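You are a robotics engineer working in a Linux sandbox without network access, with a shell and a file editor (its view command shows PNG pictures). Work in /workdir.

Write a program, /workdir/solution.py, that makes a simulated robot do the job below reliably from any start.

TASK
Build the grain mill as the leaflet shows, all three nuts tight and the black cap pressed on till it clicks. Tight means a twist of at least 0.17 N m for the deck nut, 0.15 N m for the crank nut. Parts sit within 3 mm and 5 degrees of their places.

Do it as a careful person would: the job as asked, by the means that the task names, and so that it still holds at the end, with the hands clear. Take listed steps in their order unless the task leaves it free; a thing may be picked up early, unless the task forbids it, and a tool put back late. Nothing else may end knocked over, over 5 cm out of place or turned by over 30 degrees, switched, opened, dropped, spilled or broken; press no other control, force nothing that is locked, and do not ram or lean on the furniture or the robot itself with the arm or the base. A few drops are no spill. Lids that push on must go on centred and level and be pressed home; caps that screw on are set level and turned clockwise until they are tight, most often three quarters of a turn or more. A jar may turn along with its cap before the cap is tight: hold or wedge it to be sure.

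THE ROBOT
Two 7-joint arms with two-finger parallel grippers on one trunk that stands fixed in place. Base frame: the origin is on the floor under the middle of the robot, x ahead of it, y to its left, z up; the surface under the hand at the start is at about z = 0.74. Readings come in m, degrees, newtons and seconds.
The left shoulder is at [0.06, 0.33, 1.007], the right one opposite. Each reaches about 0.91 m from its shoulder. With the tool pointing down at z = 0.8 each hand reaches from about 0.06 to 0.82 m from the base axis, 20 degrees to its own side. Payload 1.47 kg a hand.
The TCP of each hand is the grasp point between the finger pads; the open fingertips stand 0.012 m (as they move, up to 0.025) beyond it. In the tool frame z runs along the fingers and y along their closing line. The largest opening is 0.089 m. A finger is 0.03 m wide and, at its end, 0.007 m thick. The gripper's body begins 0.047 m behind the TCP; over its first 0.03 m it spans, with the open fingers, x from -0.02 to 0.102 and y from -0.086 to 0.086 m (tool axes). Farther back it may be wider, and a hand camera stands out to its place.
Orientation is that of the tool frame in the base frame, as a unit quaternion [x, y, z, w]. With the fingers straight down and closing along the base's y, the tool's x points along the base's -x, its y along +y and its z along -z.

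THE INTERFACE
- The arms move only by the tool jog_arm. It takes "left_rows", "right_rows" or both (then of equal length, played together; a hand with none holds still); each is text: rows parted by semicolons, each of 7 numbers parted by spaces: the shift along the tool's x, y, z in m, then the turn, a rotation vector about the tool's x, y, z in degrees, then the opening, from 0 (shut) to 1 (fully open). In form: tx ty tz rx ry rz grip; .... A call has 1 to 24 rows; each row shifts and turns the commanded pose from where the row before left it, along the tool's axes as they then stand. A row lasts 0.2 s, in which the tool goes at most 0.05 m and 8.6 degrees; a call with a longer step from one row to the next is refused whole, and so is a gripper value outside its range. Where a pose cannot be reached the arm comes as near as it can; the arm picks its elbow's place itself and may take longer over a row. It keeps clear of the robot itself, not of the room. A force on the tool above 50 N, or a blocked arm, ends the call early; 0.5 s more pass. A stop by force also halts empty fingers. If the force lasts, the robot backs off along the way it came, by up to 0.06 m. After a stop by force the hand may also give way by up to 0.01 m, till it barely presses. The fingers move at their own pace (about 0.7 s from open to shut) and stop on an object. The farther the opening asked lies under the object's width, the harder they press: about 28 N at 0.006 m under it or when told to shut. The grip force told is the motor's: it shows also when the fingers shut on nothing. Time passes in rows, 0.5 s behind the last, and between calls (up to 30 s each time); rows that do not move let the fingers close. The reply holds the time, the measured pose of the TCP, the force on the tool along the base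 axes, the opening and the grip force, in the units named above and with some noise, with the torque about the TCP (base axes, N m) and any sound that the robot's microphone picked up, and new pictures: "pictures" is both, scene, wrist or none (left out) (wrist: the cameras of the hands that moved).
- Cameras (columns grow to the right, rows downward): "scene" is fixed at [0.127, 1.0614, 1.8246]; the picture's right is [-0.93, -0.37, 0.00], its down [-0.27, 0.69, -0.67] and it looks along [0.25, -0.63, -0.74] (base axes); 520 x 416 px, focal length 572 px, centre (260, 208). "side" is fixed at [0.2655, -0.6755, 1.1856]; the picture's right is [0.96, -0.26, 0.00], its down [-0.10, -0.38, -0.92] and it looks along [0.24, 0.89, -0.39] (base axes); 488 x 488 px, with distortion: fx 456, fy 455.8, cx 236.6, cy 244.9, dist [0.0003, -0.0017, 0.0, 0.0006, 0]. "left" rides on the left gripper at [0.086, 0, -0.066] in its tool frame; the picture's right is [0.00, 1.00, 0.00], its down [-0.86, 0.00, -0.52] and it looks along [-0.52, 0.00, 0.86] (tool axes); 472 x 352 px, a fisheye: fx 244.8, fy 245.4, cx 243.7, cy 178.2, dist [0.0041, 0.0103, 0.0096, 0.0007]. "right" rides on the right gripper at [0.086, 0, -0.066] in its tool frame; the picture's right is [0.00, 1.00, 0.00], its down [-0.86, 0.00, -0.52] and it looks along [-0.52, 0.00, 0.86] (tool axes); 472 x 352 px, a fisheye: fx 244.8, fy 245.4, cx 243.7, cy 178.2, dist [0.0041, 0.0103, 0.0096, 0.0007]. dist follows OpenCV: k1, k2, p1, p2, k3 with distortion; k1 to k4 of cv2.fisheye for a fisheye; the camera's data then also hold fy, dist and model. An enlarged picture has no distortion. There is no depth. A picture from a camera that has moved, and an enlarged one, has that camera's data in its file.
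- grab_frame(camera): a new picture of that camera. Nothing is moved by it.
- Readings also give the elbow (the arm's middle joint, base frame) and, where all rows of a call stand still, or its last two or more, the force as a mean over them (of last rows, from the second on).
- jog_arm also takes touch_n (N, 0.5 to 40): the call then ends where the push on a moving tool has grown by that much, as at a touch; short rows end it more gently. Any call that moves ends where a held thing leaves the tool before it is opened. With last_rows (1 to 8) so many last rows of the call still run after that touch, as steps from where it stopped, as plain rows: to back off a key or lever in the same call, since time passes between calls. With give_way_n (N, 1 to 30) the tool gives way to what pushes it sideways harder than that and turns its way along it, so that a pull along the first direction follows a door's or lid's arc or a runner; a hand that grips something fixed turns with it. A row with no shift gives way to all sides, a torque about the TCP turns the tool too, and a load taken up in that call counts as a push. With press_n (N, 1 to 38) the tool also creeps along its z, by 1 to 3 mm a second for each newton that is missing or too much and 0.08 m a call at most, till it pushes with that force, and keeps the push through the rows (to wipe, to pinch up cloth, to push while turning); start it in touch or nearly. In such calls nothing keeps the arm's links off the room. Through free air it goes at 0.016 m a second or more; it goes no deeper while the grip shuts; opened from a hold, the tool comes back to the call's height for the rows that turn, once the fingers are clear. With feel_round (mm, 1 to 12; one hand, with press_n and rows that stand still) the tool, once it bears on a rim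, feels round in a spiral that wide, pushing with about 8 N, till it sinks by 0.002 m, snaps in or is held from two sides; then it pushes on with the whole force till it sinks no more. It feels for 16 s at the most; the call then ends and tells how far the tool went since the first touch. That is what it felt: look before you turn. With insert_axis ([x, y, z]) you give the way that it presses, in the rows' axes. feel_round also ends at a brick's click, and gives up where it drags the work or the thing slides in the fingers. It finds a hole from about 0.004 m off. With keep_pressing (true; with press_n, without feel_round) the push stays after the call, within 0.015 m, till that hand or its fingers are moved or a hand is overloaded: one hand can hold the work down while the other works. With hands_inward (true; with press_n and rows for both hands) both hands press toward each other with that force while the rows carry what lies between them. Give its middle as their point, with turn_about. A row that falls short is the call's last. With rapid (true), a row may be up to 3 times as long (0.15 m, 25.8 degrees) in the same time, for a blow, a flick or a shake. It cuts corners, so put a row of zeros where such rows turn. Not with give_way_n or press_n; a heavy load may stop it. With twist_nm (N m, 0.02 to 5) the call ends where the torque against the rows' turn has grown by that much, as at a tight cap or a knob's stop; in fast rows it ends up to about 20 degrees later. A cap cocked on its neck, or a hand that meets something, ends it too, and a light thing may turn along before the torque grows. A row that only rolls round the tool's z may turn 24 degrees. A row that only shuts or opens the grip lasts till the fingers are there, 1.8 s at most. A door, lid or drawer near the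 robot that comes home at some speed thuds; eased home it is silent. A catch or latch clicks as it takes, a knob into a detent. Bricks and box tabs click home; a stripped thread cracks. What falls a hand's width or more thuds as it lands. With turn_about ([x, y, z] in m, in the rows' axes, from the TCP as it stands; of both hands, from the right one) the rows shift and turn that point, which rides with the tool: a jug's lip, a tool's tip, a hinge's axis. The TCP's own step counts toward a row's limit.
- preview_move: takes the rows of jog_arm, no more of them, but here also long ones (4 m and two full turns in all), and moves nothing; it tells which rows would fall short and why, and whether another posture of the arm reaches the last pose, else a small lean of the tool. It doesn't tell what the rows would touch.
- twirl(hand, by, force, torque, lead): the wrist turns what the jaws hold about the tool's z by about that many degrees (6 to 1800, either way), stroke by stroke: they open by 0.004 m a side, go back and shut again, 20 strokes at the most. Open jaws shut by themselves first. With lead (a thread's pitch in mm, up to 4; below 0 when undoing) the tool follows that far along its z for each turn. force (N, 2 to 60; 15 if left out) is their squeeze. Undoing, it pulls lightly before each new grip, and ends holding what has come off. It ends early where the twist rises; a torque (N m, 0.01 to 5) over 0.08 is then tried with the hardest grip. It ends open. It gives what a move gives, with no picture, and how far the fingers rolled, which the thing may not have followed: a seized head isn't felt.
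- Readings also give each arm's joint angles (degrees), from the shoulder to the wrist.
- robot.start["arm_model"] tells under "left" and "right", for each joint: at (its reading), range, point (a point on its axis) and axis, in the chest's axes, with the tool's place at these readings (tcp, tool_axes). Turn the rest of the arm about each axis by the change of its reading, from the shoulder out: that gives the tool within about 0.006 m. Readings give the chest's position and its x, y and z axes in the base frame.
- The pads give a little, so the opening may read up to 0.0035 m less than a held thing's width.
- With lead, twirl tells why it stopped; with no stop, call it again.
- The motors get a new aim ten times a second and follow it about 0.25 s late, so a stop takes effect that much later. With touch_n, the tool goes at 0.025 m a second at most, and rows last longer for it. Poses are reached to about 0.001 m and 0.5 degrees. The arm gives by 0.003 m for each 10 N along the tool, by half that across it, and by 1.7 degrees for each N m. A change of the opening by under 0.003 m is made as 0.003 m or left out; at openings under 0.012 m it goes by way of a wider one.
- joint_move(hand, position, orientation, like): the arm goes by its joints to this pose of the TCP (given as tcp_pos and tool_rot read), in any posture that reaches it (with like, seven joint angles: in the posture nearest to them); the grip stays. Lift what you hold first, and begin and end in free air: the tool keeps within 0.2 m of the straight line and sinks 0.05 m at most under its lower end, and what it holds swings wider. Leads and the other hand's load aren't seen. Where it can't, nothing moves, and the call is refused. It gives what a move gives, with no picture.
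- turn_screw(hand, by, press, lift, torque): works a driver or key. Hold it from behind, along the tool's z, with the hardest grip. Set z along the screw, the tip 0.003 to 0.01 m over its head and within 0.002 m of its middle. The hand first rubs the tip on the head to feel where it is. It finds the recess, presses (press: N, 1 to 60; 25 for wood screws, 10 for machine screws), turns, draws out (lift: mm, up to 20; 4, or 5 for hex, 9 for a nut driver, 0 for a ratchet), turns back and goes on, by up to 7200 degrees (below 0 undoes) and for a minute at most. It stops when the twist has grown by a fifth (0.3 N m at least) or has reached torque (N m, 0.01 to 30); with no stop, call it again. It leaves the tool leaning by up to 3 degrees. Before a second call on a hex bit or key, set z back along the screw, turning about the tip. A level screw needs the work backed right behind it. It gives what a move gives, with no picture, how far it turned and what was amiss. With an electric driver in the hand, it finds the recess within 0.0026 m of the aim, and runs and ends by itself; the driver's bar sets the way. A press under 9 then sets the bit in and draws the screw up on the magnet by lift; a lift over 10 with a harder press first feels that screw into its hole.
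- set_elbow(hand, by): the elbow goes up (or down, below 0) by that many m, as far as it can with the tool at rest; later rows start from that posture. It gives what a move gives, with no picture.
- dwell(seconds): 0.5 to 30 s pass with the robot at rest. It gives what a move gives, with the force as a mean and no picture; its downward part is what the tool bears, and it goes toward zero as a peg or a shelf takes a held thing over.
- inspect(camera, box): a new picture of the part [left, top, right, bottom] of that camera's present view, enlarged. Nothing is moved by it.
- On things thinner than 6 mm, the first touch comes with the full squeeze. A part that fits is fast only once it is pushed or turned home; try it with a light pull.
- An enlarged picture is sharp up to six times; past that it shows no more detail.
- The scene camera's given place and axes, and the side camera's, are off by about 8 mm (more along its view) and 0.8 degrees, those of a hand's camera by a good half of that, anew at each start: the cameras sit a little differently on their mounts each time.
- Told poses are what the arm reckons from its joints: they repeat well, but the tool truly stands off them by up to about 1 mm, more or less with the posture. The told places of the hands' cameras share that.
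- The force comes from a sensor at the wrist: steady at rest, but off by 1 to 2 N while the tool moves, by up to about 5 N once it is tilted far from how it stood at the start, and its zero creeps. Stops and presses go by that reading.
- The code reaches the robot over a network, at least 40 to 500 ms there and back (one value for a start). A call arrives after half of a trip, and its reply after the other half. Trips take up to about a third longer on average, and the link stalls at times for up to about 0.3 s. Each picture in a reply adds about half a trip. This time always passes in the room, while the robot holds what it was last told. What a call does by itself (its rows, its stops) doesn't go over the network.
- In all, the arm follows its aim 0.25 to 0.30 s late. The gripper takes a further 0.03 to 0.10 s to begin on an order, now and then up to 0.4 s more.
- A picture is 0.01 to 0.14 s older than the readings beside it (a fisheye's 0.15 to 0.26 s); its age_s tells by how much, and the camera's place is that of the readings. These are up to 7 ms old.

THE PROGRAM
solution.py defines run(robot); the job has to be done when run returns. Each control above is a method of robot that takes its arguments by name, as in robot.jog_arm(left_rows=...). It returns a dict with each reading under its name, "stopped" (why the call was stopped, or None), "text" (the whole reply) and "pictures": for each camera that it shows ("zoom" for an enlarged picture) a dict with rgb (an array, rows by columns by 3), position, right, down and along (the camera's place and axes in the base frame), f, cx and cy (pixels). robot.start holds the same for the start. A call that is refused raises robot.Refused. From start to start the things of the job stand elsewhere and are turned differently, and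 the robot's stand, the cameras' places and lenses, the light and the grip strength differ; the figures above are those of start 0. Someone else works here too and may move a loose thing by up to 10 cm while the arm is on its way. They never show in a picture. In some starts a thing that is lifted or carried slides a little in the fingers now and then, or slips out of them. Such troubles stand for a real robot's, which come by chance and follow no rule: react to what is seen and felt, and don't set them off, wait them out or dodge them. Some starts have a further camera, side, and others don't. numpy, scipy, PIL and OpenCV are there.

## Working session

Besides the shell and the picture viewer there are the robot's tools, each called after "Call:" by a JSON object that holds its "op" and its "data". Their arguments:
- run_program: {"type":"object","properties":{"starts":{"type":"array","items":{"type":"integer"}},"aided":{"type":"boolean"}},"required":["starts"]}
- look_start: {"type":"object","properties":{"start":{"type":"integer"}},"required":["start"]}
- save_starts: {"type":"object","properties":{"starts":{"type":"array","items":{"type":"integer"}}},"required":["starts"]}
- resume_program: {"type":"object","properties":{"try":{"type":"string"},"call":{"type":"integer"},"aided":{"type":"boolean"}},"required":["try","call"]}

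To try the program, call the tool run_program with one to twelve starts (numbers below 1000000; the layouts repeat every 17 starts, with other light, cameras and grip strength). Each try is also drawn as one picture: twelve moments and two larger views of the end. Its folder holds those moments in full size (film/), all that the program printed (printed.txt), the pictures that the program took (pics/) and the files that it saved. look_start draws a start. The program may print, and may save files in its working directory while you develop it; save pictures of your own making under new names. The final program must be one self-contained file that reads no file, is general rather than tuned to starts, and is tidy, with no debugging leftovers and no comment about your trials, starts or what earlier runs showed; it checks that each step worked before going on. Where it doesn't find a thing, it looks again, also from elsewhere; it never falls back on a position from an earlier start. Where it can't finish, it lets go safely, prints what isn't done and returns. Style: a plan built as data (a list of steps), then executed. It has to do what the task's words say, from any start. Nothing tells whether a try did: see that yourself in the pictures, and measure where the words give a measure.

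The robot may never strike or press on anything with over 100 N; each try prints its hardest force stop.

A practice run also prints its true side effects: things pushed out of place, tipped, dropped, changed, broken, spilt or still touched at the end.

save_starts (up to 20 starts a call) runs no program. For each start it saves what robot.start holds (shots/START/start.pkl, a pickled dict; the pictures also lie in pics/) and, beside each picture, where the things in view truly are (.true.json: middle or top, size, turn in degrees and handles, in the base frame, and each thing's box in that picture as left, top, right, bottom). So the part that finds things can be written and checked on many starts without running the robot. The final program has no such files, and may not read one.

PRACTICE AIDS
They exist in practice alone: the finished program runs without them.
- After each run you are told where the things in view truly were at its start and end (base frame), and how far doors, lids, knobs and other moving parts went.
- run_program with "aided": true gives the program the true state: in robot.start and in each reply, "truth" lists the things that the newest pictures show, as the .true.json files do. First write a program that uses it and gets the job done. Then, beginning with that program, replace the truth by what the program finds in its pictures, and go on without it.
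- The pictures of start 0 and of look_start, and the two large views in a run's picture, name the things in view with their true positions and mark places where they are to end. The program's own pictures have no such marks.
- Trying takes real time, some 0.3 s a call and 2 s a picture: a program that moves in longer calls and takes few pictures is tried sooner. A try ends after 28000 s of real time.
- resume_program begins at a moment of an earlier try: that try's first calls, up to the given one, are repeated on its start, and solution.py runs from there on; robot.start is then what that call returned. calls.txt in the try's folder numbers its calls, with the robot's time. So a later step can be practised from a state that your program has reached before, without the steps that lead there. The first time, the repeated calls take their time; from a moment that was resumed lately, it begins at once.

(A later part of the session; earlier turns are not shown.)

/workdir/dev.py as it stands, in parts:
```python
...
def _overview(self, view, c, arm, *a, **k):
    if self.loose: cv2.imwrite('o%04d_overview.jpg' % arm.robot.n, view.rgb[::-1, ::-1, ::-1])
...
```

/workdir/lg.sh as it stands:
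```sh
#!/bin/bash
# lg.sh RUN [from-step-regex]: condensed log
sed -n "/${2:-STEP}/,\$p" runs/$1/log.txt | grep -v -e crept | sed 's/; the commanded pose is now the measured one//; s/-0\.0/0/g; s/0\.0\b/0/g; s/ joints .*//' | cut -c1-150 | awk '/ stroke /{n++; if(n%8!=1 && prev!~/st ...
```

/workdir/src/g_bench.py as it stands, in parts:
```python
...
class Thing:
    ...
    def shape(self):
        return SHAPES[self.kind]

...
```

Call:
{"op": "run_program", "data": {"starts": [0,1,2,3,4,5,6,8,9,10,12,13]}}

```text
start 0: the program ran to its end; ended at 1069 s after 432 calls; force stops 0; side effects: none; picture: runs/063_start0/film.png
truly, at the start (base frame, m): mill base middle [0.616, 0.151, 0.798], turned -87.0 degrees; notched side panel middle [0.671, 0.506, 0.783], turned -103.0 degrees; plain back panel middle [0.706, 0.497, 0.783], turned -103.0 degrees; notched side panel middle [0.741, 0.489, 0.783], turned -103.0 degrees; meal drawer middle [0.607, 0.352, 0.776], turned -90.0 degrees; spindle bridge middle [0.431, 0.245, 0.75], turned 53.0 degrees; square spindle middle [0.666, 0.027, 0.806], turned -73.0 degrees; gap ring middle [0.563, -0.106, 0.743], turned 7.0 degrees; cone burr middle [0.431, -0.184, 0.75], turned 45.0 degrees; bearing sleeve middle [0.658, -0.203, 0.765], turned -119.0 degrees; mill deck middle [0.482, 0.528, 0.754], turned 148.0 degrees; ring burr middle [0.575, 0.008, 0.753], turned 25.0 degrees; copper hopper middle [0.702, -0.088, 0.762], turned -90.0 degrees; mill crank middle [0.558, -0.166, 0.766], turned 24.0 degrees; crank grip middle [0.462, -0.007, 0.755], turned -6.0 degrees; deck nut middle [0.506, 0.171, 0.746], turned -40.0 degrees
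truly, at the end (base frame, m): mill base middle [0.616, 0.151, 0.798], turned -87.0 degrees; notched side panel middle [0.671, 0.506, 0.783], turned -103.0 degrees; plain back panel middle [0.706, 0.497, 0.783], turned -103.0 degrees; notched side panel middle [0.741, 0.489, 0.783], turned -103.0 degrees; meal drawer middle [0.607, 0.352, 0.776], turned -90.0 degrees; spindle bridge middle [0.431, 0.245, 0.75], turned 53.0 degrees; square spindle middle [0.666, 0.027, 0.806], turned -73.0 degrees; gap ring middle [0.563, -0.106, 0.743], turned 7.0 degrees; cone burr middle [0.431, -0.184, 0.75], turned 45.0 degrees; bearing sleeve middle [0.658, -0.203, 0.765], turned -119.0 degrees; mill deck middle [0.482, 0.528, 0.754], turned 148.0 degrees; ring burr middle [0.575, 0.008, 0.753], turned 25.0 degrees; copper hopper middle [0.702, -0.088, 0.762], turned -90.0 degrees; mill crank middle [0.558, -0.166, 0.766], turned 24.0 degrees; crank grip middle [0.462, -0.007, 0.755], turned -6.0 degrees; deck nut middle [0.506, 0.171, 0.746], turned -40.0 degrees
FAILED KeyError('crank')

start 1: the program ran to its end; ended at 275 s after 152 calls; force stops 0; side effects: none; picture: runs/063_start1/film.png
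truly, at the start (base frame, m): mill base middle [0.605, -0.032, 0.798], turned -4.0 degrees; notched side panel middle [0.637, 0.358, 0.783], turned -80.0 degrees; plain back panel middle [0.673, 0.364, 0.783], turned -80.0 degrees; notched side panel middle [0.708, 0.37, 0.783], turned -80.0 degrees; meal drawer middle [0.63, 0.237, 0.776], turned -11.0 degrees; spindle bridge middle [0.407, 0.094, 0.75], turned 137.0 degrees; square spindle middle [0.737, -0.138, 0.806], turned -73.0 degrees; gap ring middle [0.468, -0.053, 0.743], turned 95.0 degrees; cone burr middle [0.365, -0.241, 0.75], turned 157.0 degrees; bearing sleeve middle [0.548, 0.159, 0.765], turned -174.0 degrees; mill deck middle [0.394, 0.248, 0.746], turned 2.0 degrees; ring burr middle [0.62, -0.29, 0.753], turned 9.0 degrees; copper hopper middle [0.748, -0.255, 0.762], turned -180.0 degrees; mill crank middle [0.618, -0.153, 0.766], turned 4.0 degrees; crank grip middle [0.529, -0.164, 0.755], turned 8.0 degrees; deck nut middle [0.689, 0.125, 0.746], turned 89.0 degrees
truly, at the end (base frame, m): mill base middle [0.605, -0.032, 0.798], turned -4.0 degrees; notched side panel middle [0.637, 0.358, 0.783], turned -80.0 degrees; plain back panel middle [0.609, 0.015, 0.795], turned 177.0 degrees; notched side panel middle [0.708, 0.37, 0.783], turned -80.0 degrees; meal drawer middle [0.63, 0.237, 0.776], turned -11.0 degrees; spindle bridge middle [0.407, 0.094, 0.75], turned 137.0 degrees; square spindle middle [0.737, -0.138, 0.806], turned -73.0 degrees; gap ring middle [0.45, -0.061, 0.743], turned 121.0 degrees; cone burr middle [0.365, -0.241, 0.75], turned 157.0 degrees; bearing sleeve middle [0.548, 0.159, 0.765], turned -174.0 degrees; mill deck middle [0.394, 0.248, 0.746],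 turned 2.0 degrees; ring burr middle [0.62, -0.29, 0.753], turned 9.0 degrees; copper hopper middle [0.748, -0.255, 0.762], turned -180.0 degrees; mill crank middle [0.618, -0.153, 0.766], turned 4.0 degrees; crank grip middle [0.529, -0.164, 0.755], turned 8.0 degrees; deck nut middle [0.689, 0.125, 0.746], turned 89.0 degrees
FAILED KeyError('spindle')

start 2: the program ran to its end; ended at 335 s after 155 calls; force stops 0; side effects: none; picture: runs/063_start2/film.png
truly, at the start (base frame, m): mill base middle [0.609, -0.057, 0.798], turned -86.0 degrees; notched side panel middle [0.732, 0.278, 0.783], turned -116.0 degrees; plain back panel middle [0.765, 0.262, 0.783], turned -116.0 degrees; notched side panel middle [0.797, 0.247, 0.783], turned -116.0 degrees; meal drawer middle [0.395, 0.012, 0.776], turned -169.0 degrees; spindle bridge middle [0.595, 0.119, 0.75], turned 151.0 degrees; square spindle middle [0.678, -0.194, 0.806], turned -80.0 degrees; gap ring middle [0.574, -0.343, 0.743], turned 102.0 degrees; cone burr middle [0.377, -0.108, 0.75], turned 161.0 degrees; bearing sleeve middle [0.33, -0.082, 0.765], turned 2.0 degrees; mill deck middle [0.422, 0.2, 0.754], turned 31.0 degrees; ring burr middle [0.476, -0.167, 0.753], turned -96.0 degrees; copper hopper middle [0.677, -0.305, 0.762], turned -163.0 degrees; mill crank middle [0.546, -0.261, 0.766], turned 73.0 degrees; crank grip middle [0.573, -0.46, 0.755], turned 59.0 degrees; deck nut middle [0.541, -0.184, 0.746], turned 67.0 degrees
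truly, at the end (base frame, m): mill base middle [0.609, -0.057, 0.798], turned -86.0 degrees; notched side panel middle [0.733, 0.277, 0.783], turned -114.0 degrees; plain back panel middle [0.657, -0.054, 0.795], turned 94.0 degrees; notched side panel middle [0.798, 0.247, 0.783], turned -115.0 degrees; meal drawer middle [0.395, 0.012, 0.776], turned -169.0 degrees; spindle bridge middle [0.595, 0.119, 0.75], turned 151.0 degrees; square spindle middle [0.678, -0.194, 0.806], turned -80.0 degrees; gap ring middle [0.574, -0.343, 0.743], turned 102.0 degrees; cone burr middle [0.377, -0.108, 0.75], turned 161.0 degrees; bearing sleeve middle [0.33, -0.082, 0.765], turned 2.0 degrees; mill deck middle [0.422, 0.2, 0.754], turned 31.0 degrees; ring burr middle [0.476, -0.167, 0.753], turned -96.0 degrees; copper hopper middle [0.677, -0.305, 0.762], turned -163.0 degrees; mill crank middle [0.546, -0.261, 0.766], turned 73.0 degrees; crank grip middle [0.573, -0.46, 0.755], turned 59.0 degrees; deck nut middle [0.541, -0.184, 0.746], turned 67.0 degrees
FAILED KeyError('spindle')

start 3: the program ran to its end; ended at 470 s after 196 calls; force stops 0; side effects: none; picture: runs/063_start3/film.png
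truly, at the start (base frame, m): mill base middle [0.655, 0.133, 0.798], turned -94.0 degrees; notched side panel middle [0.708, 0.46, 0.783], turned -72.0 degrees; plain back panel middle [0.742, 0.471, 0.783], turned -72.0 degrees; notched side panel middle [0.777, 0.482, 0.783], turned -72.0 degrees; meal drawer middle [0.688, 0.285, 0.776], turned -75.0 degrees; spindle bridge middle [0.538, 0.281, 0.75], turned -121.0 degrees; square spindle middle [0.696, 0.001, 0.806], turned -63.0 degrees; gap ring middle [0.508, 0.142, 0.743], turned 164.0 degrees; cone burr middle [0.48, -0.255, 0.75], turned -32.0 degrees; bearing sleeve middle [0.545, 0.062, 0.765], turned -9.0 degrees; mill deck middle [0.546, 0.552, 0.753], turned 29.0 degrees; ring burr middle [0.57, -0.061, 0.753], turned -19.0 degrees; copper hopper middle [0.698, -0.104, 0.762], turned 92.0 degrees; mill crank middle [0.399, -0.017, 0.766], turned 107.0 degrees; crank grip middle [0.484, -0.046, 0.755], turned 38.0 degrees; deck nut middle [0.326, 0.164, 0.746], turned 120.0 degrees
truly, at the end (base frame, m): mill base middle [0.655, 0.133, 0.798], turned -94.0 degrees; notched side panel middle [0.708, 0.46, 0.783], turned -72.0 degrees; plain back panel middle [0.703, 0.13, 0.795], turned -94.0 degrees; notched side panel middle [0.777, 0.482, 0.783], turned -72.0 degrees; meal drawer middle [0.688, 0.285, 0.776], turned -75.0 degrees; spindle bridge middle [0.538, 0.281, 0.75], turned -121.0 degrees; square spindle middle [0.696, 0.001, 0.806], turned -63.0 degrees; gap ring middle [0.508, 0.142, 0.743], turned 164.0 degrees; cone burr middle [0.48, -0.255, 0.75], turned -32.0 degrees; bearing sleeve middle [0.545, 0.062, 0.765], turned -9.0 degrees; mill deck middle [0.546, 0.552, 0.753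], turned 29.0 degrees; ring burr middle [0.57, -0.061, 0.753], turned -19.0 degrees; copper hopper middle [0.698, -0.104, 0.762], turned 92.0 degrees; mill crank middle [0.399, -0.017, 0.766], turned 107.0 degrees; crank grip middle [0.569, -0.103, 0.755], turned 20.0 degrees; deck nut middle [0.326, 0.164, 0.746], turned 120.0 degrees
FAILED KeyError('crank')

start 4: the program ran to its end; ended at 301 s after 153 calls; force stops 0; side effects: none; picture: runs/063_start4/film.png
truly, at the start (base frame, m): mill base middle [0.588, 0.01, 0.798], turned 0.0 degrees; notched side panel middle [0.678, 0.331, 0.783], turned -68.0 degrees; plain back panel middle [0.712, 0.344, 0.783], turned -68.0 degrees; notched side panel middle [0.745, 0.358, 0.783], turned -68.0 degrees; meal drawer middle [0.676, 0.218, 0.776], turned -104.0 degrees; spindle bridge middle [0.516, 0.181, 0.75], turned 124.0 degrees; square spindle middle [0.663, -0.154, 0.806], turned -108.0 degrees; gap ring middle [0.454, -0.237, 0.743], turned 155.0 degrees; cone burr middle [0.456, 0.027, 0.75], turned -17.0 degrees; bearing sleeve middle [0.361, 0.003, 0.765], turned 120.0 degrees; mill deck middle [0.376, 0.183, 0.746], turned -112.0 degrees; ring burr middle [0.722, -0.032, 0.753], turned -5.0 degrees; copper hopper middle [0.753, -0.309, 0.762], turned -95.0 degrees; mill crank middle [0.518, -0.239, 0.766], turned 76.0 degrees; crank grip middle [0.386, -0.133, 0.755], turned 152.0 degrees; deck nut middle [0.487, 0.416, 0.746], turned -48.0 degrees
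truly, at the end (base frame, m): mill base middle [0.588, 0.01, 0.798], turned 0.0 degrees; notched side panel middle [0.678, 0.33, 0.783], turned -68.0 degrees; plain back panel middle [0.588, 0.058, 0.795], turned 0.0 degrees; notched side panel middle [0.745, 0.358, 0.783], turned -68.0 degrees; meal drawer middle [0.676, 0.218, 0.776], turned -104.0 degrees; spindle bridge middle [0.516, 0.181, 0.75], turned 124.0 degrees; square spindle middle [0.663, -0.154, 0.806], turned -108.0 degrees; gap ring middle [0.479, -0.264, 0.743], turned -180.0 degrees; cone burr middle [0.456, 0.027, 0.75], turned -17.0 degrees; bearing sleeve middle [0.361, 0.003, 0.765], turned 120.0 degrees; mill deck middle [0.376, 0.183, 0.746], turned -112.0 degrees; ring burr middle [0.722, -0.032, 0.753], turned -5.0 degrees; copper hopper middle [0.753, -0.309, 0.762], turned -95.0 degrees; mill crank middle [0.518, -0.239, 0.766], turned 76.0 degrees; crank grip middle [0.386, -0.133, 0.755], turned 152.0 degrees; deck nut middle [0.487, 0.416, 0.746], turned -48.0 degrees
FAILED KeyError('spindle')

start 5: the program ran to its end; ended at 385 s after 187 calls; force stops 0; side effects: none; picture: runs/063_start5/film.png
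truly, at the start (base frame, m): mill base middle [0.591, 0.039, 0.798], turned -91.0 degrees; notched side panel middle [0.684, 0.351, 0.783], turned -97.0 degrees; plain back panel middle [0.719, 0.347, 0.783], turned -97.0 degrees; notched side panel middle [0.755, 0.343, 0.783], turned -97.0 degrees; meal drawer middle [0.577, 0.24, 0.776], turned -60.0 degrees; spindle bridge middle [0.433, 0.104, 0.75], turned -105.0 degrees; square spindle middle [0.716, -0.075, 0.806], turned -118.0 degrees; gap ring middle [0.735, 0.158, 0.743], turned 33.0 degrees; cone burr middle [0.396, -0.041, 0.75], turned 111.0 degrees; bearing sleeve middle [0.599, -0.119, 0.765], turned 113.0 degrees; mill deck middle [0.506, 0.427, 0.754], turned -80.0 degrees; ring burr middle [0.397, -0.12, 0.753], turned -151.0 degrees; copper hopper middle [0.761, -0.285, 0.762], turned -46.0 degrees; mill crank middle [0.582, -0.288, 0.766], turned -177.0 degrees; crank grip middle [0.472, -0.09, 0.755], turned 28.0 degrees; deck nut middle [0.445, 0.224, 0.746], turned 72.0 degrees
truly, at the end (base frame, m): 
FAILED KeyError('deck')

start 6: the program ran to its end; ended at 294 s after 148 calls; force stops 0; side effects: none; picture: runs/063_start6/film.png
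truly, at the start (base frame, m): mill base middle [0.608, 0.058, 0.798], turned -92.0 degrees; notched side panel middle [0.68, 0.424, 0.783], turned -81.0 degrees; plain back panel middle [0.716, 0.429, 0.783], turned -81.0 degrees; notched side panel middle [0.752, 0.434, 0.783], turned -81.0 degrees; meal drawer middle [0.71, 0.275, 0.776], turned -177.0 degrees; spindle bridge middle [0.418, 0.435, 0.75], turned 74.0 degrees; square spindle middle [0.64, -0.089, 0.806], turned -117.0 degrees; gap ring middle [0.619, 0.176, 0.743], turned 83.0 degrees; cone burr middle [0.535, 0.228, 0.75], turned -51.0 degrees; bearing sleeve middle [0.475, -0.004, 0.765], turned 23.0 degrees; mill deck middle [0.555, 0.417, 0.758], turned 101.0 degrees; ring burr middle [0.453, 0.09, 0.753], turned 57.0 degrees; copper hopper middle [0.664, -0.23, 0.762], turned 129.0 degrees; mill crank middle [0.448, -0.288, 0.766], turned 38.0 degrees; crank grip middle [0.411, -0.154, 0.755], turned -2.0 degrees; deck nut middle [0.416, 0.197, 0.746], turned -73.0 degrees
truly, at the end (base frame, m): mill base middle [0.608, 0.058, 0.798], turned -92.0 degrees; notched side panel middle [0.68, 0.424, 0.783], turned -81.0 degrees; plain back panel middle [0.656, 0.056, 0.795], turned 88.0 degrees; notched side panel middle [0.752, 0.435, 0.783], turned -81.0 degrees; meal drawer middle [0.71, 0.275, 0.776], turned -177.0 degrees; spindle bridge middle [0.418, 0.435, 0.75], turned 74.0 degrees; square spindle middle [0.64, -0.089, 0.806], turned -117.0 degrees; gap ring middle [0.619, 0.176, 0.743], turned 83.0 degrees; cone burr middle [0.543, 0.293, 0.75], turned 13.0 degrees; bearing sleeve middle [0.475, -0.004, 0.765], turned 23.0 degrees; mill deck middle [0.555, 0.417, 0.758], turned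 101.0 degrees; ring burr middle [0.453, 0.09, 0.753], turned 57.0 degrees; copper hopper middle [0.664, -0.23, 0.762], turned 129.0 degrees; mill crank middle [0.448, -0.288, 0.766], turned 38.0 degrees; crank grip middle [0.411, -0.154, 0.755], turned -2.0 degrees; deck nut middle [0.416, 0.197, 0.746], turned -73.0 degrees
FAILED KeyError('spindle')

start 8: the program ran to its end; ended at 670 s after 286 calls; force stops 0; side effects: none; picture: runs/063_start8/film.png
truly, at the start (base frame, m): mill base middle [0.599, 0.032, 0.798], turned -87.0 degrees; notched side panel middle [0.671, 0.361, 0.783], turned -80.0 degrees; plain back panel middle [0.707, 0.368, 0.783], turned -80.0 degrees; notched side panel middle [0.742, 0.374, 0.783], turned -80.0 degrees; meal drawer middle [0.417, 0.117, 0.776], turned 58.0 degrees; spindle bridge middle [0.383, -0.078, 0.75], turned 112.0 degrees; square spindle middle [0.72, -0.101, 0.806], turned -69.0 degrees; gap ring middle [0.487, -0.016, 0.743], turned -125.0 degrees; cone burr middle [0.395, -0.23, 0.75], turned -101.0 degrees; bearing sleeve middle [0.717, -0.001, 0.765], turned -76.0 degrees; mill deck middle [0.427, 0.275, 0.753], turned -172.0 degrees; ring burr middle [0.566, -0.124, 0.753], turned -120.0 degrees; copper hopper middle [0.699, -0.228, 0.762], turned 80.0 degrees; mill crank middle [0.529, -0.299, 0.766], turned -104.0 degrees; crank grip middle [0.482, -0.161, 0.755], turned 54.0 degrees; deck nut middle [0.701, 0.205, 0.746], turned 116.0 degrees
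truly, at the end (base frame, m): mill base middle [0.599, 0.032, 0.798], turned -87.0 degrees; notched side panel middle [0.671, 0.361, 0.783], turned -80.0 degrees; plain back panel middle [0.774, -0.125, 0.769], turned -89.0 degrees; notched side panel middle [0.742, 0.374, 0.783], turned -80.0 degrees; meal drawer middle [0.417, 0.117, 0.776], turned 58.0 degrees; spindle bridge middle [0.383, -0.078, 0.75], turned 112.0 degrees; square spindle middle [0.72, -0.101, 0.806], turned -69.0 degrees; gap ring middle [0.487, -0.016, 0.743], turned -125.0 degrees; cone burr middle [0.383, -0.215, 0.75], turned -89.0 degrees; bearing sleeve middle [0.717, -0.001, 0.765], turned -76.0 degrees; mill deck middle [0.427, 0.275, 0.753], turned -172.0 degrees; ring burr middle [0.566, -0.124, 0.753], turned -120.0 degrees; copper hopper middle [0.339, 0.4, 0.762], turned 90.0 degrees; mill crank middle [0.529, -0.299, 0.766], turned -104.0 degrees; crank grip middle [0.482, -0.161, 0.755], turned 54.0 degrees; deck nut middle [0.701, 0.205, 0.746], turned 116.0 degrees
fit it: no hand can get at the plain panel
fit it: no hand can get at the plain panel
fit it: no hand can get at the plain panel
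fit it: no hand can get at the plain panel
fit it: no hand can get at the plain panel
fit it: no hand can get at the plain panel
fit it: no hand can get at the plain panel
fit it: no hand can get at the plain panel
fit it: no hand can get at the plain panel
FAILED KeyError('spindle')

start 9: the program ran to its end; ended at 191 s after 90 calls; force stops 0; side effects: none; picture: runs/063_start9/film.png
truly, at the start (base frame, m): mill base middle [0.625, 0.041, 0.798], turned -91.0 degrees; notched side panel middle [0.733, 0.34, 0.783], turned -75.0 degrees; plain back panel middle [0.768, 0.35, 0.783], turned -75.0 degrees; notched side panel middle [0.802, 0.359, 0.783], turned -75.0 degrees; meal drawer middle [0.683, 0.21, 0.776], turned -27.0 degrees; spindle bridge middle [0.492, 0.047, 0.75], turned -87.0 degrees; square spindle middle [0.725, -0.092, 0.806], turned -90.0 degrees; gap ring middle [0.513, -0.086, 0.743], turned -175.0 degrees; cone burr middle [0.536, -0.178, 0.75], turned -62.0 degrees; bearing sleeve middle [0.424, 0.021, 0.765], turned -30.0 degrees; mill deck middle [0.562, 0.416, 0.757], turned 27.0 degrees; ring burr middle [0.587, -0.302, 0.753], turned 175.0 degrees; copper hopper middle [0.745, -0.279, 0.762], turned 174.0 degrees; mill crank middle [0.358, -0.228, 0.766], turned 11.0 degrees; crank grip middle [0.655, -0.122, 0.755], turned 171.0 degrees; deck nut middle [0.507, 0.15, 0.746], turned 28.0 degrees
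truly, at the end (base frame, m): mill base middle [0.625, 0.041, 0.798], turned -91.0 degrees; notched side panel middle [0.733, 0.34, 0.783], turned -75.0 degrees; plain back panel middle [0.768, 0.35, 0.783], turned -75.0 degrees; notched side panel middle [0.802, 0.359, 0.783], turned -75.0 degrees; meal drawer middle [0.683, 0.21, 0.776], turned -27.0 degrees; spindle bridge middle [0.492, 0.047, 0.75], turned -87.0 degrees; square spindle middle [0.725, -0.092, 0.806], turned -90.0 degrees; gap ring middle [0.634, -0.105, 0.743], turned -83.0 degrees; cone burr middle [0.536, -0.178, 0.75], turned -62.0 degrees; bearing sleeve middle [0.424, 0.021, 0.765], turned -30.0 degrees; mill deck middle [0.562, 0.416, 0.757], turned 27.0 degrees; ring burr middle [0.587, -0.302, 0.753], turned 175.0 degrees; copper hopper middle [0.745, -0.279, 0.762], turned 174.0 degrees; mill crank middle [0.358, -0.228, 0.766], turned 11.0 degrees; crank grip middle [0.655, -0.122, 0.755], turned 171.0 degrees; deck nut middle [0.507, 0.15, 0.746], turned 28.0 degrees
FAILED KeyError('spindle')

start 10: the program ran to its end; ended at 189 s after 90 calls; force stops 0; side effects: none; picture: runs/063_start10/film.png
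truly, at the start (base frame, m): mill base middle [0.665, -0.008, 0.798], turned -90.0 degrees; notched side panel middle [0.751, 0.322, 0.783], turned -82.0 degrees; plain back panel middle [0.787, 0.327, 0.783], turned -82.0 degrees; notched side panel middle [0.823, 0.332, 0.783], turned -82.0 degrees; meal drawer middle [0.743, 0.158, 0.776], turned 23.0 degrees; spindle bridge middle [0.502, 0.057, 0.75], turned 34.0 degrees; square spindle middle [0.782, -0.19, 0.806], turned -81.0 degrees; gap ring middle [0.458, -0.066, 0.743], turned -112.0 degrees; cone burr middle [0.592, 0.159, 0.75], turned -136.0 degrees; bearing sleeve middle [0.786, -0.01, 0.765], turned 67.0 degrees; mill deck middle [0.432, 0.19, 0.746], turned 178.0 degrees; ring burr middle [0.578, -0.142, 0.753], turned 57.0 degrees; copper hopper middle [0.683, -0.159, 0.762], turned 89.0 degrees; mill crank middle [0.681, -0.337, 0.766], turned 45.0 degrees; crank grip middle [0.446, -0.253, 0.755], turned -168.0 degrees; deck nut middle [0.523, -0.049, 0.746], turned 173.0 degrees
truly, at the end (base frame, m): mill base middle [0.665, -0.008, 0.798], turned -90.0 degrees; notched side panel middle [0.751, 0.322, 0.783], turned -82.0 degrees; plain back panel middle [0.787, 0.327, 0.783], turned -82.0 degrees; notched side panel middle [0.823, 0.332, 0.783], turned -82.0 degrees; meal drawer middle [0.743, 0.158, 0.776], turned 23.0 degrees; spindle bridge middle [0.502, 0.057, 0.75], turned 34.0 degrees; square spindle middle [0.782, -0.19, 0.806], turned -81.0 degrees; gap ring middle [0.455, -0.063, 0.744], turned -114.0 degrees; cone burr middle [0.592, 0.159, 0.75], turned -136.0 degrees; bearing sleeve middle [0.786, -0.01, 0.765], turned 67.0 degrees; mill deck middle [0.432, 0.19,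 0.746], turned 178.0 degrees; ring burr middle [0.578, -0.142, 0.753], turned 57.0 degrees; copper hopper middle [0.683, -0.159, 0.762], turned 89.0 degrees; mill crank middle [0.681, -0.337, 0.766], turned 45.0 degrees; crank grip middle [0.446, -0.253, 0.755], turned -168.0 degrees; deck nut middle [0.465, -0.075, 0.751], turned -173.0 degrees
FAILED KeyError('deck')

start 12: the program ran to its end; ended at 274 s after 148 calls; force stops 0; side effects: none; picture: runs/063_start12/film.png
truly, at the start (base frame, m): mill base middle [0.621, 0.039, 0.798], turned -85.0 degrees; notched side panel middle [0.658, 0.362, 0.783], turned -106.0 degrees; plain back panel middle [0.692, 0.353, 0.783], turned -106.0 degrees; notched side panel middle [0.727, 0.343, 0.783], turned -106.0 degrees; meal drawer middle [0.667, 0.206, 0.776], turned 30.0 degrees; spindle bridge middle [0.529, 0.222, 0.75], turned -78.0 degrees; square spindle middle [0.668, -0.115, 0.806], turned -85.0 degrees; gap ring middle [0.737, -0.041, 0.743], turned 50.0 degrees; cone burr middle [0.428, -0.295, 0.75], turned -165.0 degrees; bearing sleeve middle [0.507, -0.157, 0.765], turned -75.0 degrees; mill deck middle [0.41, 0.223, 0.746], turned -88.0 degrees; ring burr middle [0.532, -0.224, 0.753], turned 143.0 degrees; copper hopper middle [0.684, -0.249, 0.762], turned 107.0 degrees; mill crank middle [0.391, 0.046, 0.766], turned -34.0 degrees; crank grip middle [0.474, -0.026, 0.755], turned 93.0 degrees; deck nut middle [0.477, 0.128, 0.746], turned 144.0 degrees
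truly, at the end (base frame, m): mill base middle [0.621, 0.039, 0.798], turned -85.0 degrees; notched side panel middle [0.657, 0.362, 0.783], turned -106.0 degrees; plain back panel middle [0.669, 0.043, 0.795], turned -85.0 degrees; notched side panel middle [0.727, 0.343, 0.783], turned -106.0 degrees; meal drawer middle [0.667, 0.206, 0.776], turned 30.0 degrees; spindle bridge middle [0.529, 0.222, 0.75], turned -78.0 degrees; square spindle middle [0.578, -0.183, 0.746], turned 97.0 degrees; gap ring middle [0.737, -0.041, 0.743], turned 50.0 degrees; cone burr middle [0.428, -0.295, 0.75], turned -165.0 degrees; bearing sleeve middle [0.507, -0.157, 0.765], turned -75.0 degrees; mill deck middle [0.41, 0.223, 0.746], turned -88.0 degrees; ring burr middle [0.532, -0.224, 0.753], turned 143.0 degrees; copper hopper middle [0.687, -0.261, 0.762], turned 100.0 degrees; mill crank middle [0.391, 0.046, 0.766], turned -34.0 degrees; crank grip middle [0.474, -0.026, 0.755], turned 93.0 degrees; deck nut middle [0.477, 0.128, 0.746], turned 144.0 degrees
FAILED KeyError('bridge')

start 13: the program ran to its end; ended at 344 s after 192 calls; force stops 0; side effects: none; picture: runs/063_start13/film.png
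truly, at the start (base frame, m): mill base middle [0.663, 0.154, 0.798], turned -89.0 degrees; notched side panel middle [0.731, 0.444, 0.783], turned -97.0 degrees; plain back panel middle [0.767, 0.44, 0.783], turned -97.0 degrees; notched side panel middle [0.803, 0.436, 0.783], turned -97.0 degrees; meal drawer middle [0.631, 0.331, 0.776], turned -39.0 degrees; spindle bridge middle [0.812, 0.562, 0.75], turned -116.0 degrees; square spindle middle [0.636, -0.046, 0.806], turned -93.0 degrees; gap ring middle [0.445, -0.081, 0.743], turned -5.0 degrees; cone burr middle [0.56, -0.121, 0.75], turned -113.0 degrees; bearing sleeve middle [0.501, 0.024, 0.765], turned 171.0 degrees; mill deck middle [0.482, 0.571, 0.752], turned -134.0 degrees; ring burr middle [0.558, -0.191, 0.753], turned 6.0 degrees; copper hopper middle [0.778, -0.155, 0.762], turned -115.0 degrees; mill crank middle [0.382, -0.121, 0.766], turned -104.0 degrees; crank grip middle [0.473, 0.341, 0.755], turned -78.0 degrees; deck nut middle [0.545, 0.181, 0.746], turned -102.0 degrees
truly, at the end (base frame, m): mill base middle [0.663, 0.154, 0.798], turned -89.0 degrees; notched side panel middle [0.732, 0.444, 0.783], turned -97.0 degrees; plain back panel middle [0.711, 0.155, 0.795], turned -89.0 degrees; notched side panel middle [0.803, 0.436, 0.783], turned -97.0 degrees; meal drawer middle [0.631, 0.331, 0.776], turned -39.0 degrees; spindle bridge middle [0.812, 0.562, 0.75], turned -116.0 degrees; square spindle middle [0.636, -0.046, 0.806], turned -93.0 degrees; gap ring middle [0.445, -0.081, 0.744], turned -6.0 degrees; cone burr middle [0.56, -0.121, 0.75], turned -113.0 degrees; bearing sleeve middle [0.501, 0.024, 0.765], turned 171.0 degrees; mill deck middle [0.482,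 0.571, 0.752], turned -134.0 degrees; ring burr middle [0.558, -0.191, 0.753], turned 6.0 degrees; copper hopper middle [0.778, -0.155, 0.762], turned -115.0 degrees; mill crank middle [0.461, -0.09, 0.772], turned -50.0 degrees; crank grip middle [0.473, 0.341, 0.755], turned -78.0 degrees; deck nut middle [0.545, 0.181, 0.746], turned -102.0 degrees
FAILED KeyError('spindle')
```

```bash
cd /workdir; for s in 0 1 2 3 4 5 6 8 9 10 12 13; do echo "== $s"; grep -e TEST -e RESULT -e EXAMINED -e '^DROP' -e LAYOUT -e RELAY runs/063_start$s/log.txt | sed 's/ origin.*//; s/plain panel/pp/; s/\.[0-9] / /g; s/\.[0-9]\]/]/g' | cut -c1-100 | head -14; done
```

```text
== 0
TEST cap #59
DROP cap #72 at <533 272 885.6|0 0.3>
EXAMINED #86 cap [583 314 745] -> [537 272 758] tilt 86 0.33 askew
EXAMINED #97 cap [551 195 765] -> [573 214 763] tilt 89 0.14 askew
EXAMINED #108 cap [566 195 841] -> [563 196 833] tilt 69 0.25 askew
EXAMINED #120 cap [610 314 745] -> [581 319 748] tilt 65 0.14 askew
EXAMINED #130 cap [533 272 757] -> [534 272 758] tilt 30 0.39 askew
EXAMINED #149 cap [575 183 765] -> [579 206 776] tilt 65 0.19 askew
EXAMINED #164 cap [536 483 745] -> [546 503 753] tilt 75 0.24 askew
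EXAMINED #177 cap [473 538 745] -> [469 518 747] tilt 65 0.19 askew
EXAMINED #188 cap [546 503 753] -> [542 504 750] tilt 76 0.25 askew
EXAMINED #203 cap [592 369 749] -> [581 383 750] tilt 67 0.05 askew
EXAMINED #216 cap [684 464 745] -> [693 458 746] tilt 70 0.20 askew
EXAMINED #236 cap [221 165 745] -> [182 156 749] tilt 71 0.30 askew
== 1
TEST pp #60
DROP pp #77 at <668 -37 895.1|-45 0.3>
EXAMINED #94 pp [670 -39 782] -> [663 -35 795] tilt 0 0.70 askew
RESULT pp True 46
TEST gap ring #124
DROP gap ring #138 at <449 -60 929.3|45 0.2>
EXAMINED #152 gap ring [450 -61 743] -> [450 -61 743] tilt 0 0.71 
== 2
TEST pp #59
DROP pp #75 at <657 -39 896.0|-44 0.1>
EXAMINED #91 pp [665 -41 782] -> [658 -38 794] tilt 0 0.73 askew
RESULT pp True 44
TEST crank nut #120
DROP crank nut #135 at <450 -329 937.9|45 0.1>
EXAMINED #155 crank nut [453 -308 745] -> [453 -308 745] tilt 0 0.59 
== 3
TEST pp #58
DROP pp #75 at <596 92 894.9|134 0.3>
EXAMINED #91 pp [629 86 782] -> [588 89 826] tilt 89 0.19 askew
EXAMINED #102 pp [680 -54 802] -> [701 -108 774] tilt 89 0.18 askew
EXAMINED #112 pp [650 -82 802] -> [679 -85 789] tilt 90 0.24 askew
EXAMINED #122 pp [676 -83 776] -> [701 -99 761] tilt 88 0.21 askew
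EXAMINED #134 pp [588 92 794] -> [596 92 870] tilt 1 0.47 askew
RESULT pp True 90
TEST crank grip #166
DROP crank grip #182 at <568 -103 835.6|-0 0.1>
EXAMINED #196 crank grip [568 -103 755] -> [569 -103 755] tilt 0 0.68 
== 4
TEST pp #59
DROP pp #73 at <637 15 895.1|179 0.1>
EXAMINED #89 pp [645 14 782] -> [637 14 796] tilt 0 0.67 askew
RESULT pp True 44
TEST gap ring #118
DROP gap ring #135 at <478 -264 882.6|-0 0.2>
EXAMINED #153 gap ring [477 -264 743] -> [478 -264 743] tilt 0 0.60 
== 5
TEST pp #59
DROP pp #74 at <622 -13 897.0|134 0.3>
EXAMINED #92 pp [570 47 782] -> [569 38 800] tilt 90 0.70 askew
RELAY pp <574 74 800.8|-99 89.9>
RELAY no
LAYOUT pp <574 74 800.8|-99 89.9> cpu 37
LAYOUT True cpu 39
RESULT pp True 76
TEST ring burr #151
DROP ring burr #169 at <409 -133 909.4|-0 0.1>
EXAMINED #187 ring burr [420 -113 754] -> [422 -112 754] tilt 0 0.68 
== 6
TEST pp #59
DROP pp #73 at <675 30 895.6|-0 0.3>
EXAMINED #89 pp [711 29 762] -> [707 30 789] tilt 19 0.66 askew
RESULT pp True 43
TEST cone burr #117
DROP cone burr #132 at <444 298 850.0|179 0.4>
EXAMINED #148 cone burr [543 293 750] -> [543 292 750] tilt 0 0.75 
== 8
TEST pp #59
DROP pp #75 at <652 55 894.5|-45 0.3>
EXAMINED #89 pp [748 -103 762] -> [774 -125 769] tilt 46 0.65 askew
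RELAY pp <748 -125 743.5|90 45.6>
RELAY no
LAYOUT pp <748 -125 743.5|90 45.6> cpu 39
LAYOUT False cpu 39
RELAY stand <721 -102 740.1|0 0.0>
RELAY no
RELAY hopper <701 -229 740.0|79 0.1>
RELAY pp <748 -125 743.5|90 45.6>
RELAY no
LAYOUT pp <748 -125 743.5|90 45.6> cpu 41
LAYOUT False cpu 42
== 9
TEST gap ring #58
DROP gap ring #76 at <622 -93 886.2|45 0.2>
EXAMINED #90 gap ring [632 -103 743] -> [633 -104 743] tilt 0 0.67 
== 10
TEST deck nut #59
DROP deck nut #76 at <464 -73 845.6|-0 0.4>
EXAMINED #90 deck nut [463 -76 746] -> [464 -75 750] tilt 30 0.63 askew
== 12
TEST pp #58
DROP pp #73 at <682 17 895.5|134 0.2>
EXAMINED #87 pp [688 14 782] -> [682 17 795] tilt 0 0.66 askew
RESULT pp True 44
TEST spindle #118
DROP spindle #134 at <668 -133 900.1|0 0.5>
EXAMINED #148 spindle [576 -182 746] -> [577 -182 746] tilt 93 0.56 
== 13
TEST pp #59
DROP pp #74 at <715 194 895.0|0 0.1>
EXAMINED #90 pp [717 157 782] -> [723 156 762] tilt 90 0.67 askew
RELAY pp <721 192 762.0|78 89.9>
RELAY pp <413 -26 743.9|90 90.0>
RESULT pp True 103
TEST crank #178
DROP crank #191 at <432 -66 831.5|-44 0.2>
```

```bash
cd /workdir && ./lg.sh 063_start0 TEST | grep -v -e settle | cut -c1-120 | sed -n '8,50p' | grep -v 'EXAMINED.* 0\.[012]'; python - <<'E'
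import cv2, numpy as np, glob
rows = [cv2.imread(f) for f in ('runs/063_start0/o0086_examine.jpg', 'runs/063_start0/o0130_examine.jpg', 'runs/063_start8/o0089_examine.jpg', 'runs/063_start3/o0091_examine.jpg')]
ov = [cv2.resize(cv2.imread(sorted(glob.glob('runs/063_start%d/o*_overview.jpg' % s))[k]), (400, 400)) for s, k in ((0, 0), (0, 1), (8, 0), (3, 0))]
cv2.imwrite('v/m.png', cv2.resize(np.vstack([np.hstack([cv2.copyMakeBorder(r, 0, 0, 0, 1200 - r.shape[1], 0), o]) for r, o in zip(rows, ov)]), None, fx=.8, fy=.8))
E
```

```text
  #72 jaws 22.6 -> 22.8 F [0.4 -0.1 0.1]
DROP cap #72 at <533.9 272.1 885.6|0.2 0.3> origin <456.3 408.1 740|-0.3 0> w 22.80
  #73 jaws 22.6 -> 22.8 F [0 -0.2 0.3]
SEARCH cap
EXAMINED #86 cap [583.0 314.0 745.3] -> [537.8 272.6 758.7] tilt 86 0.33 askew
EXAMINED #130 cap [533.8 272.0 757.3] -> [534.3 272.0 758.8] tilt 30 0.39 askew
EXAMINED #236 cap [221.5 165.6 745.3] -> [182.1 156.2 749.4] tilt 71 0.30 askew
EXAMINED #247 cap [562.7 -106.9 745.3] -> [566.0 -107.7 746.2] tilt 0 0.32 
EXAMINED #347 cap [222.0 -125.4 745.3] -> [181.7 -123.1 748.1] tilt 66 0.32 askew
EXAMINED #411 cap [500 -161.9 745.3] -> [531.4 -182.7 744.2] tilt 97 0.37 askew
FOUND <534.7 268.6 752.7|51.4 29.7>
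' + kind, recover, (step,)))
               ~~~~~~~~~^^^^^^^^^^^^^^^^^^^^^^^^^^^^^^^^^^^^^^^^^^^^^^^^^^
  File "solution.py", line 2706, in carry_out
    task.action(builder, *task.steps)
    ~~~~~~~~~~~^^^^^^^^^^^^^^^^^^^^^^
  File "solution.py", line 2856, in recover
    thing = bench.supply(step); choice = bench.fetch(thing, bench.seats(step), step.slide)
  File "solution.py", line 2198, in supply
    if (step.kind == 'spindle' or not thing.fallen) and self.choose(thing, self.seats(step), step.slide):
                                                                           ~~~~~~~~~~^^^^^^
```

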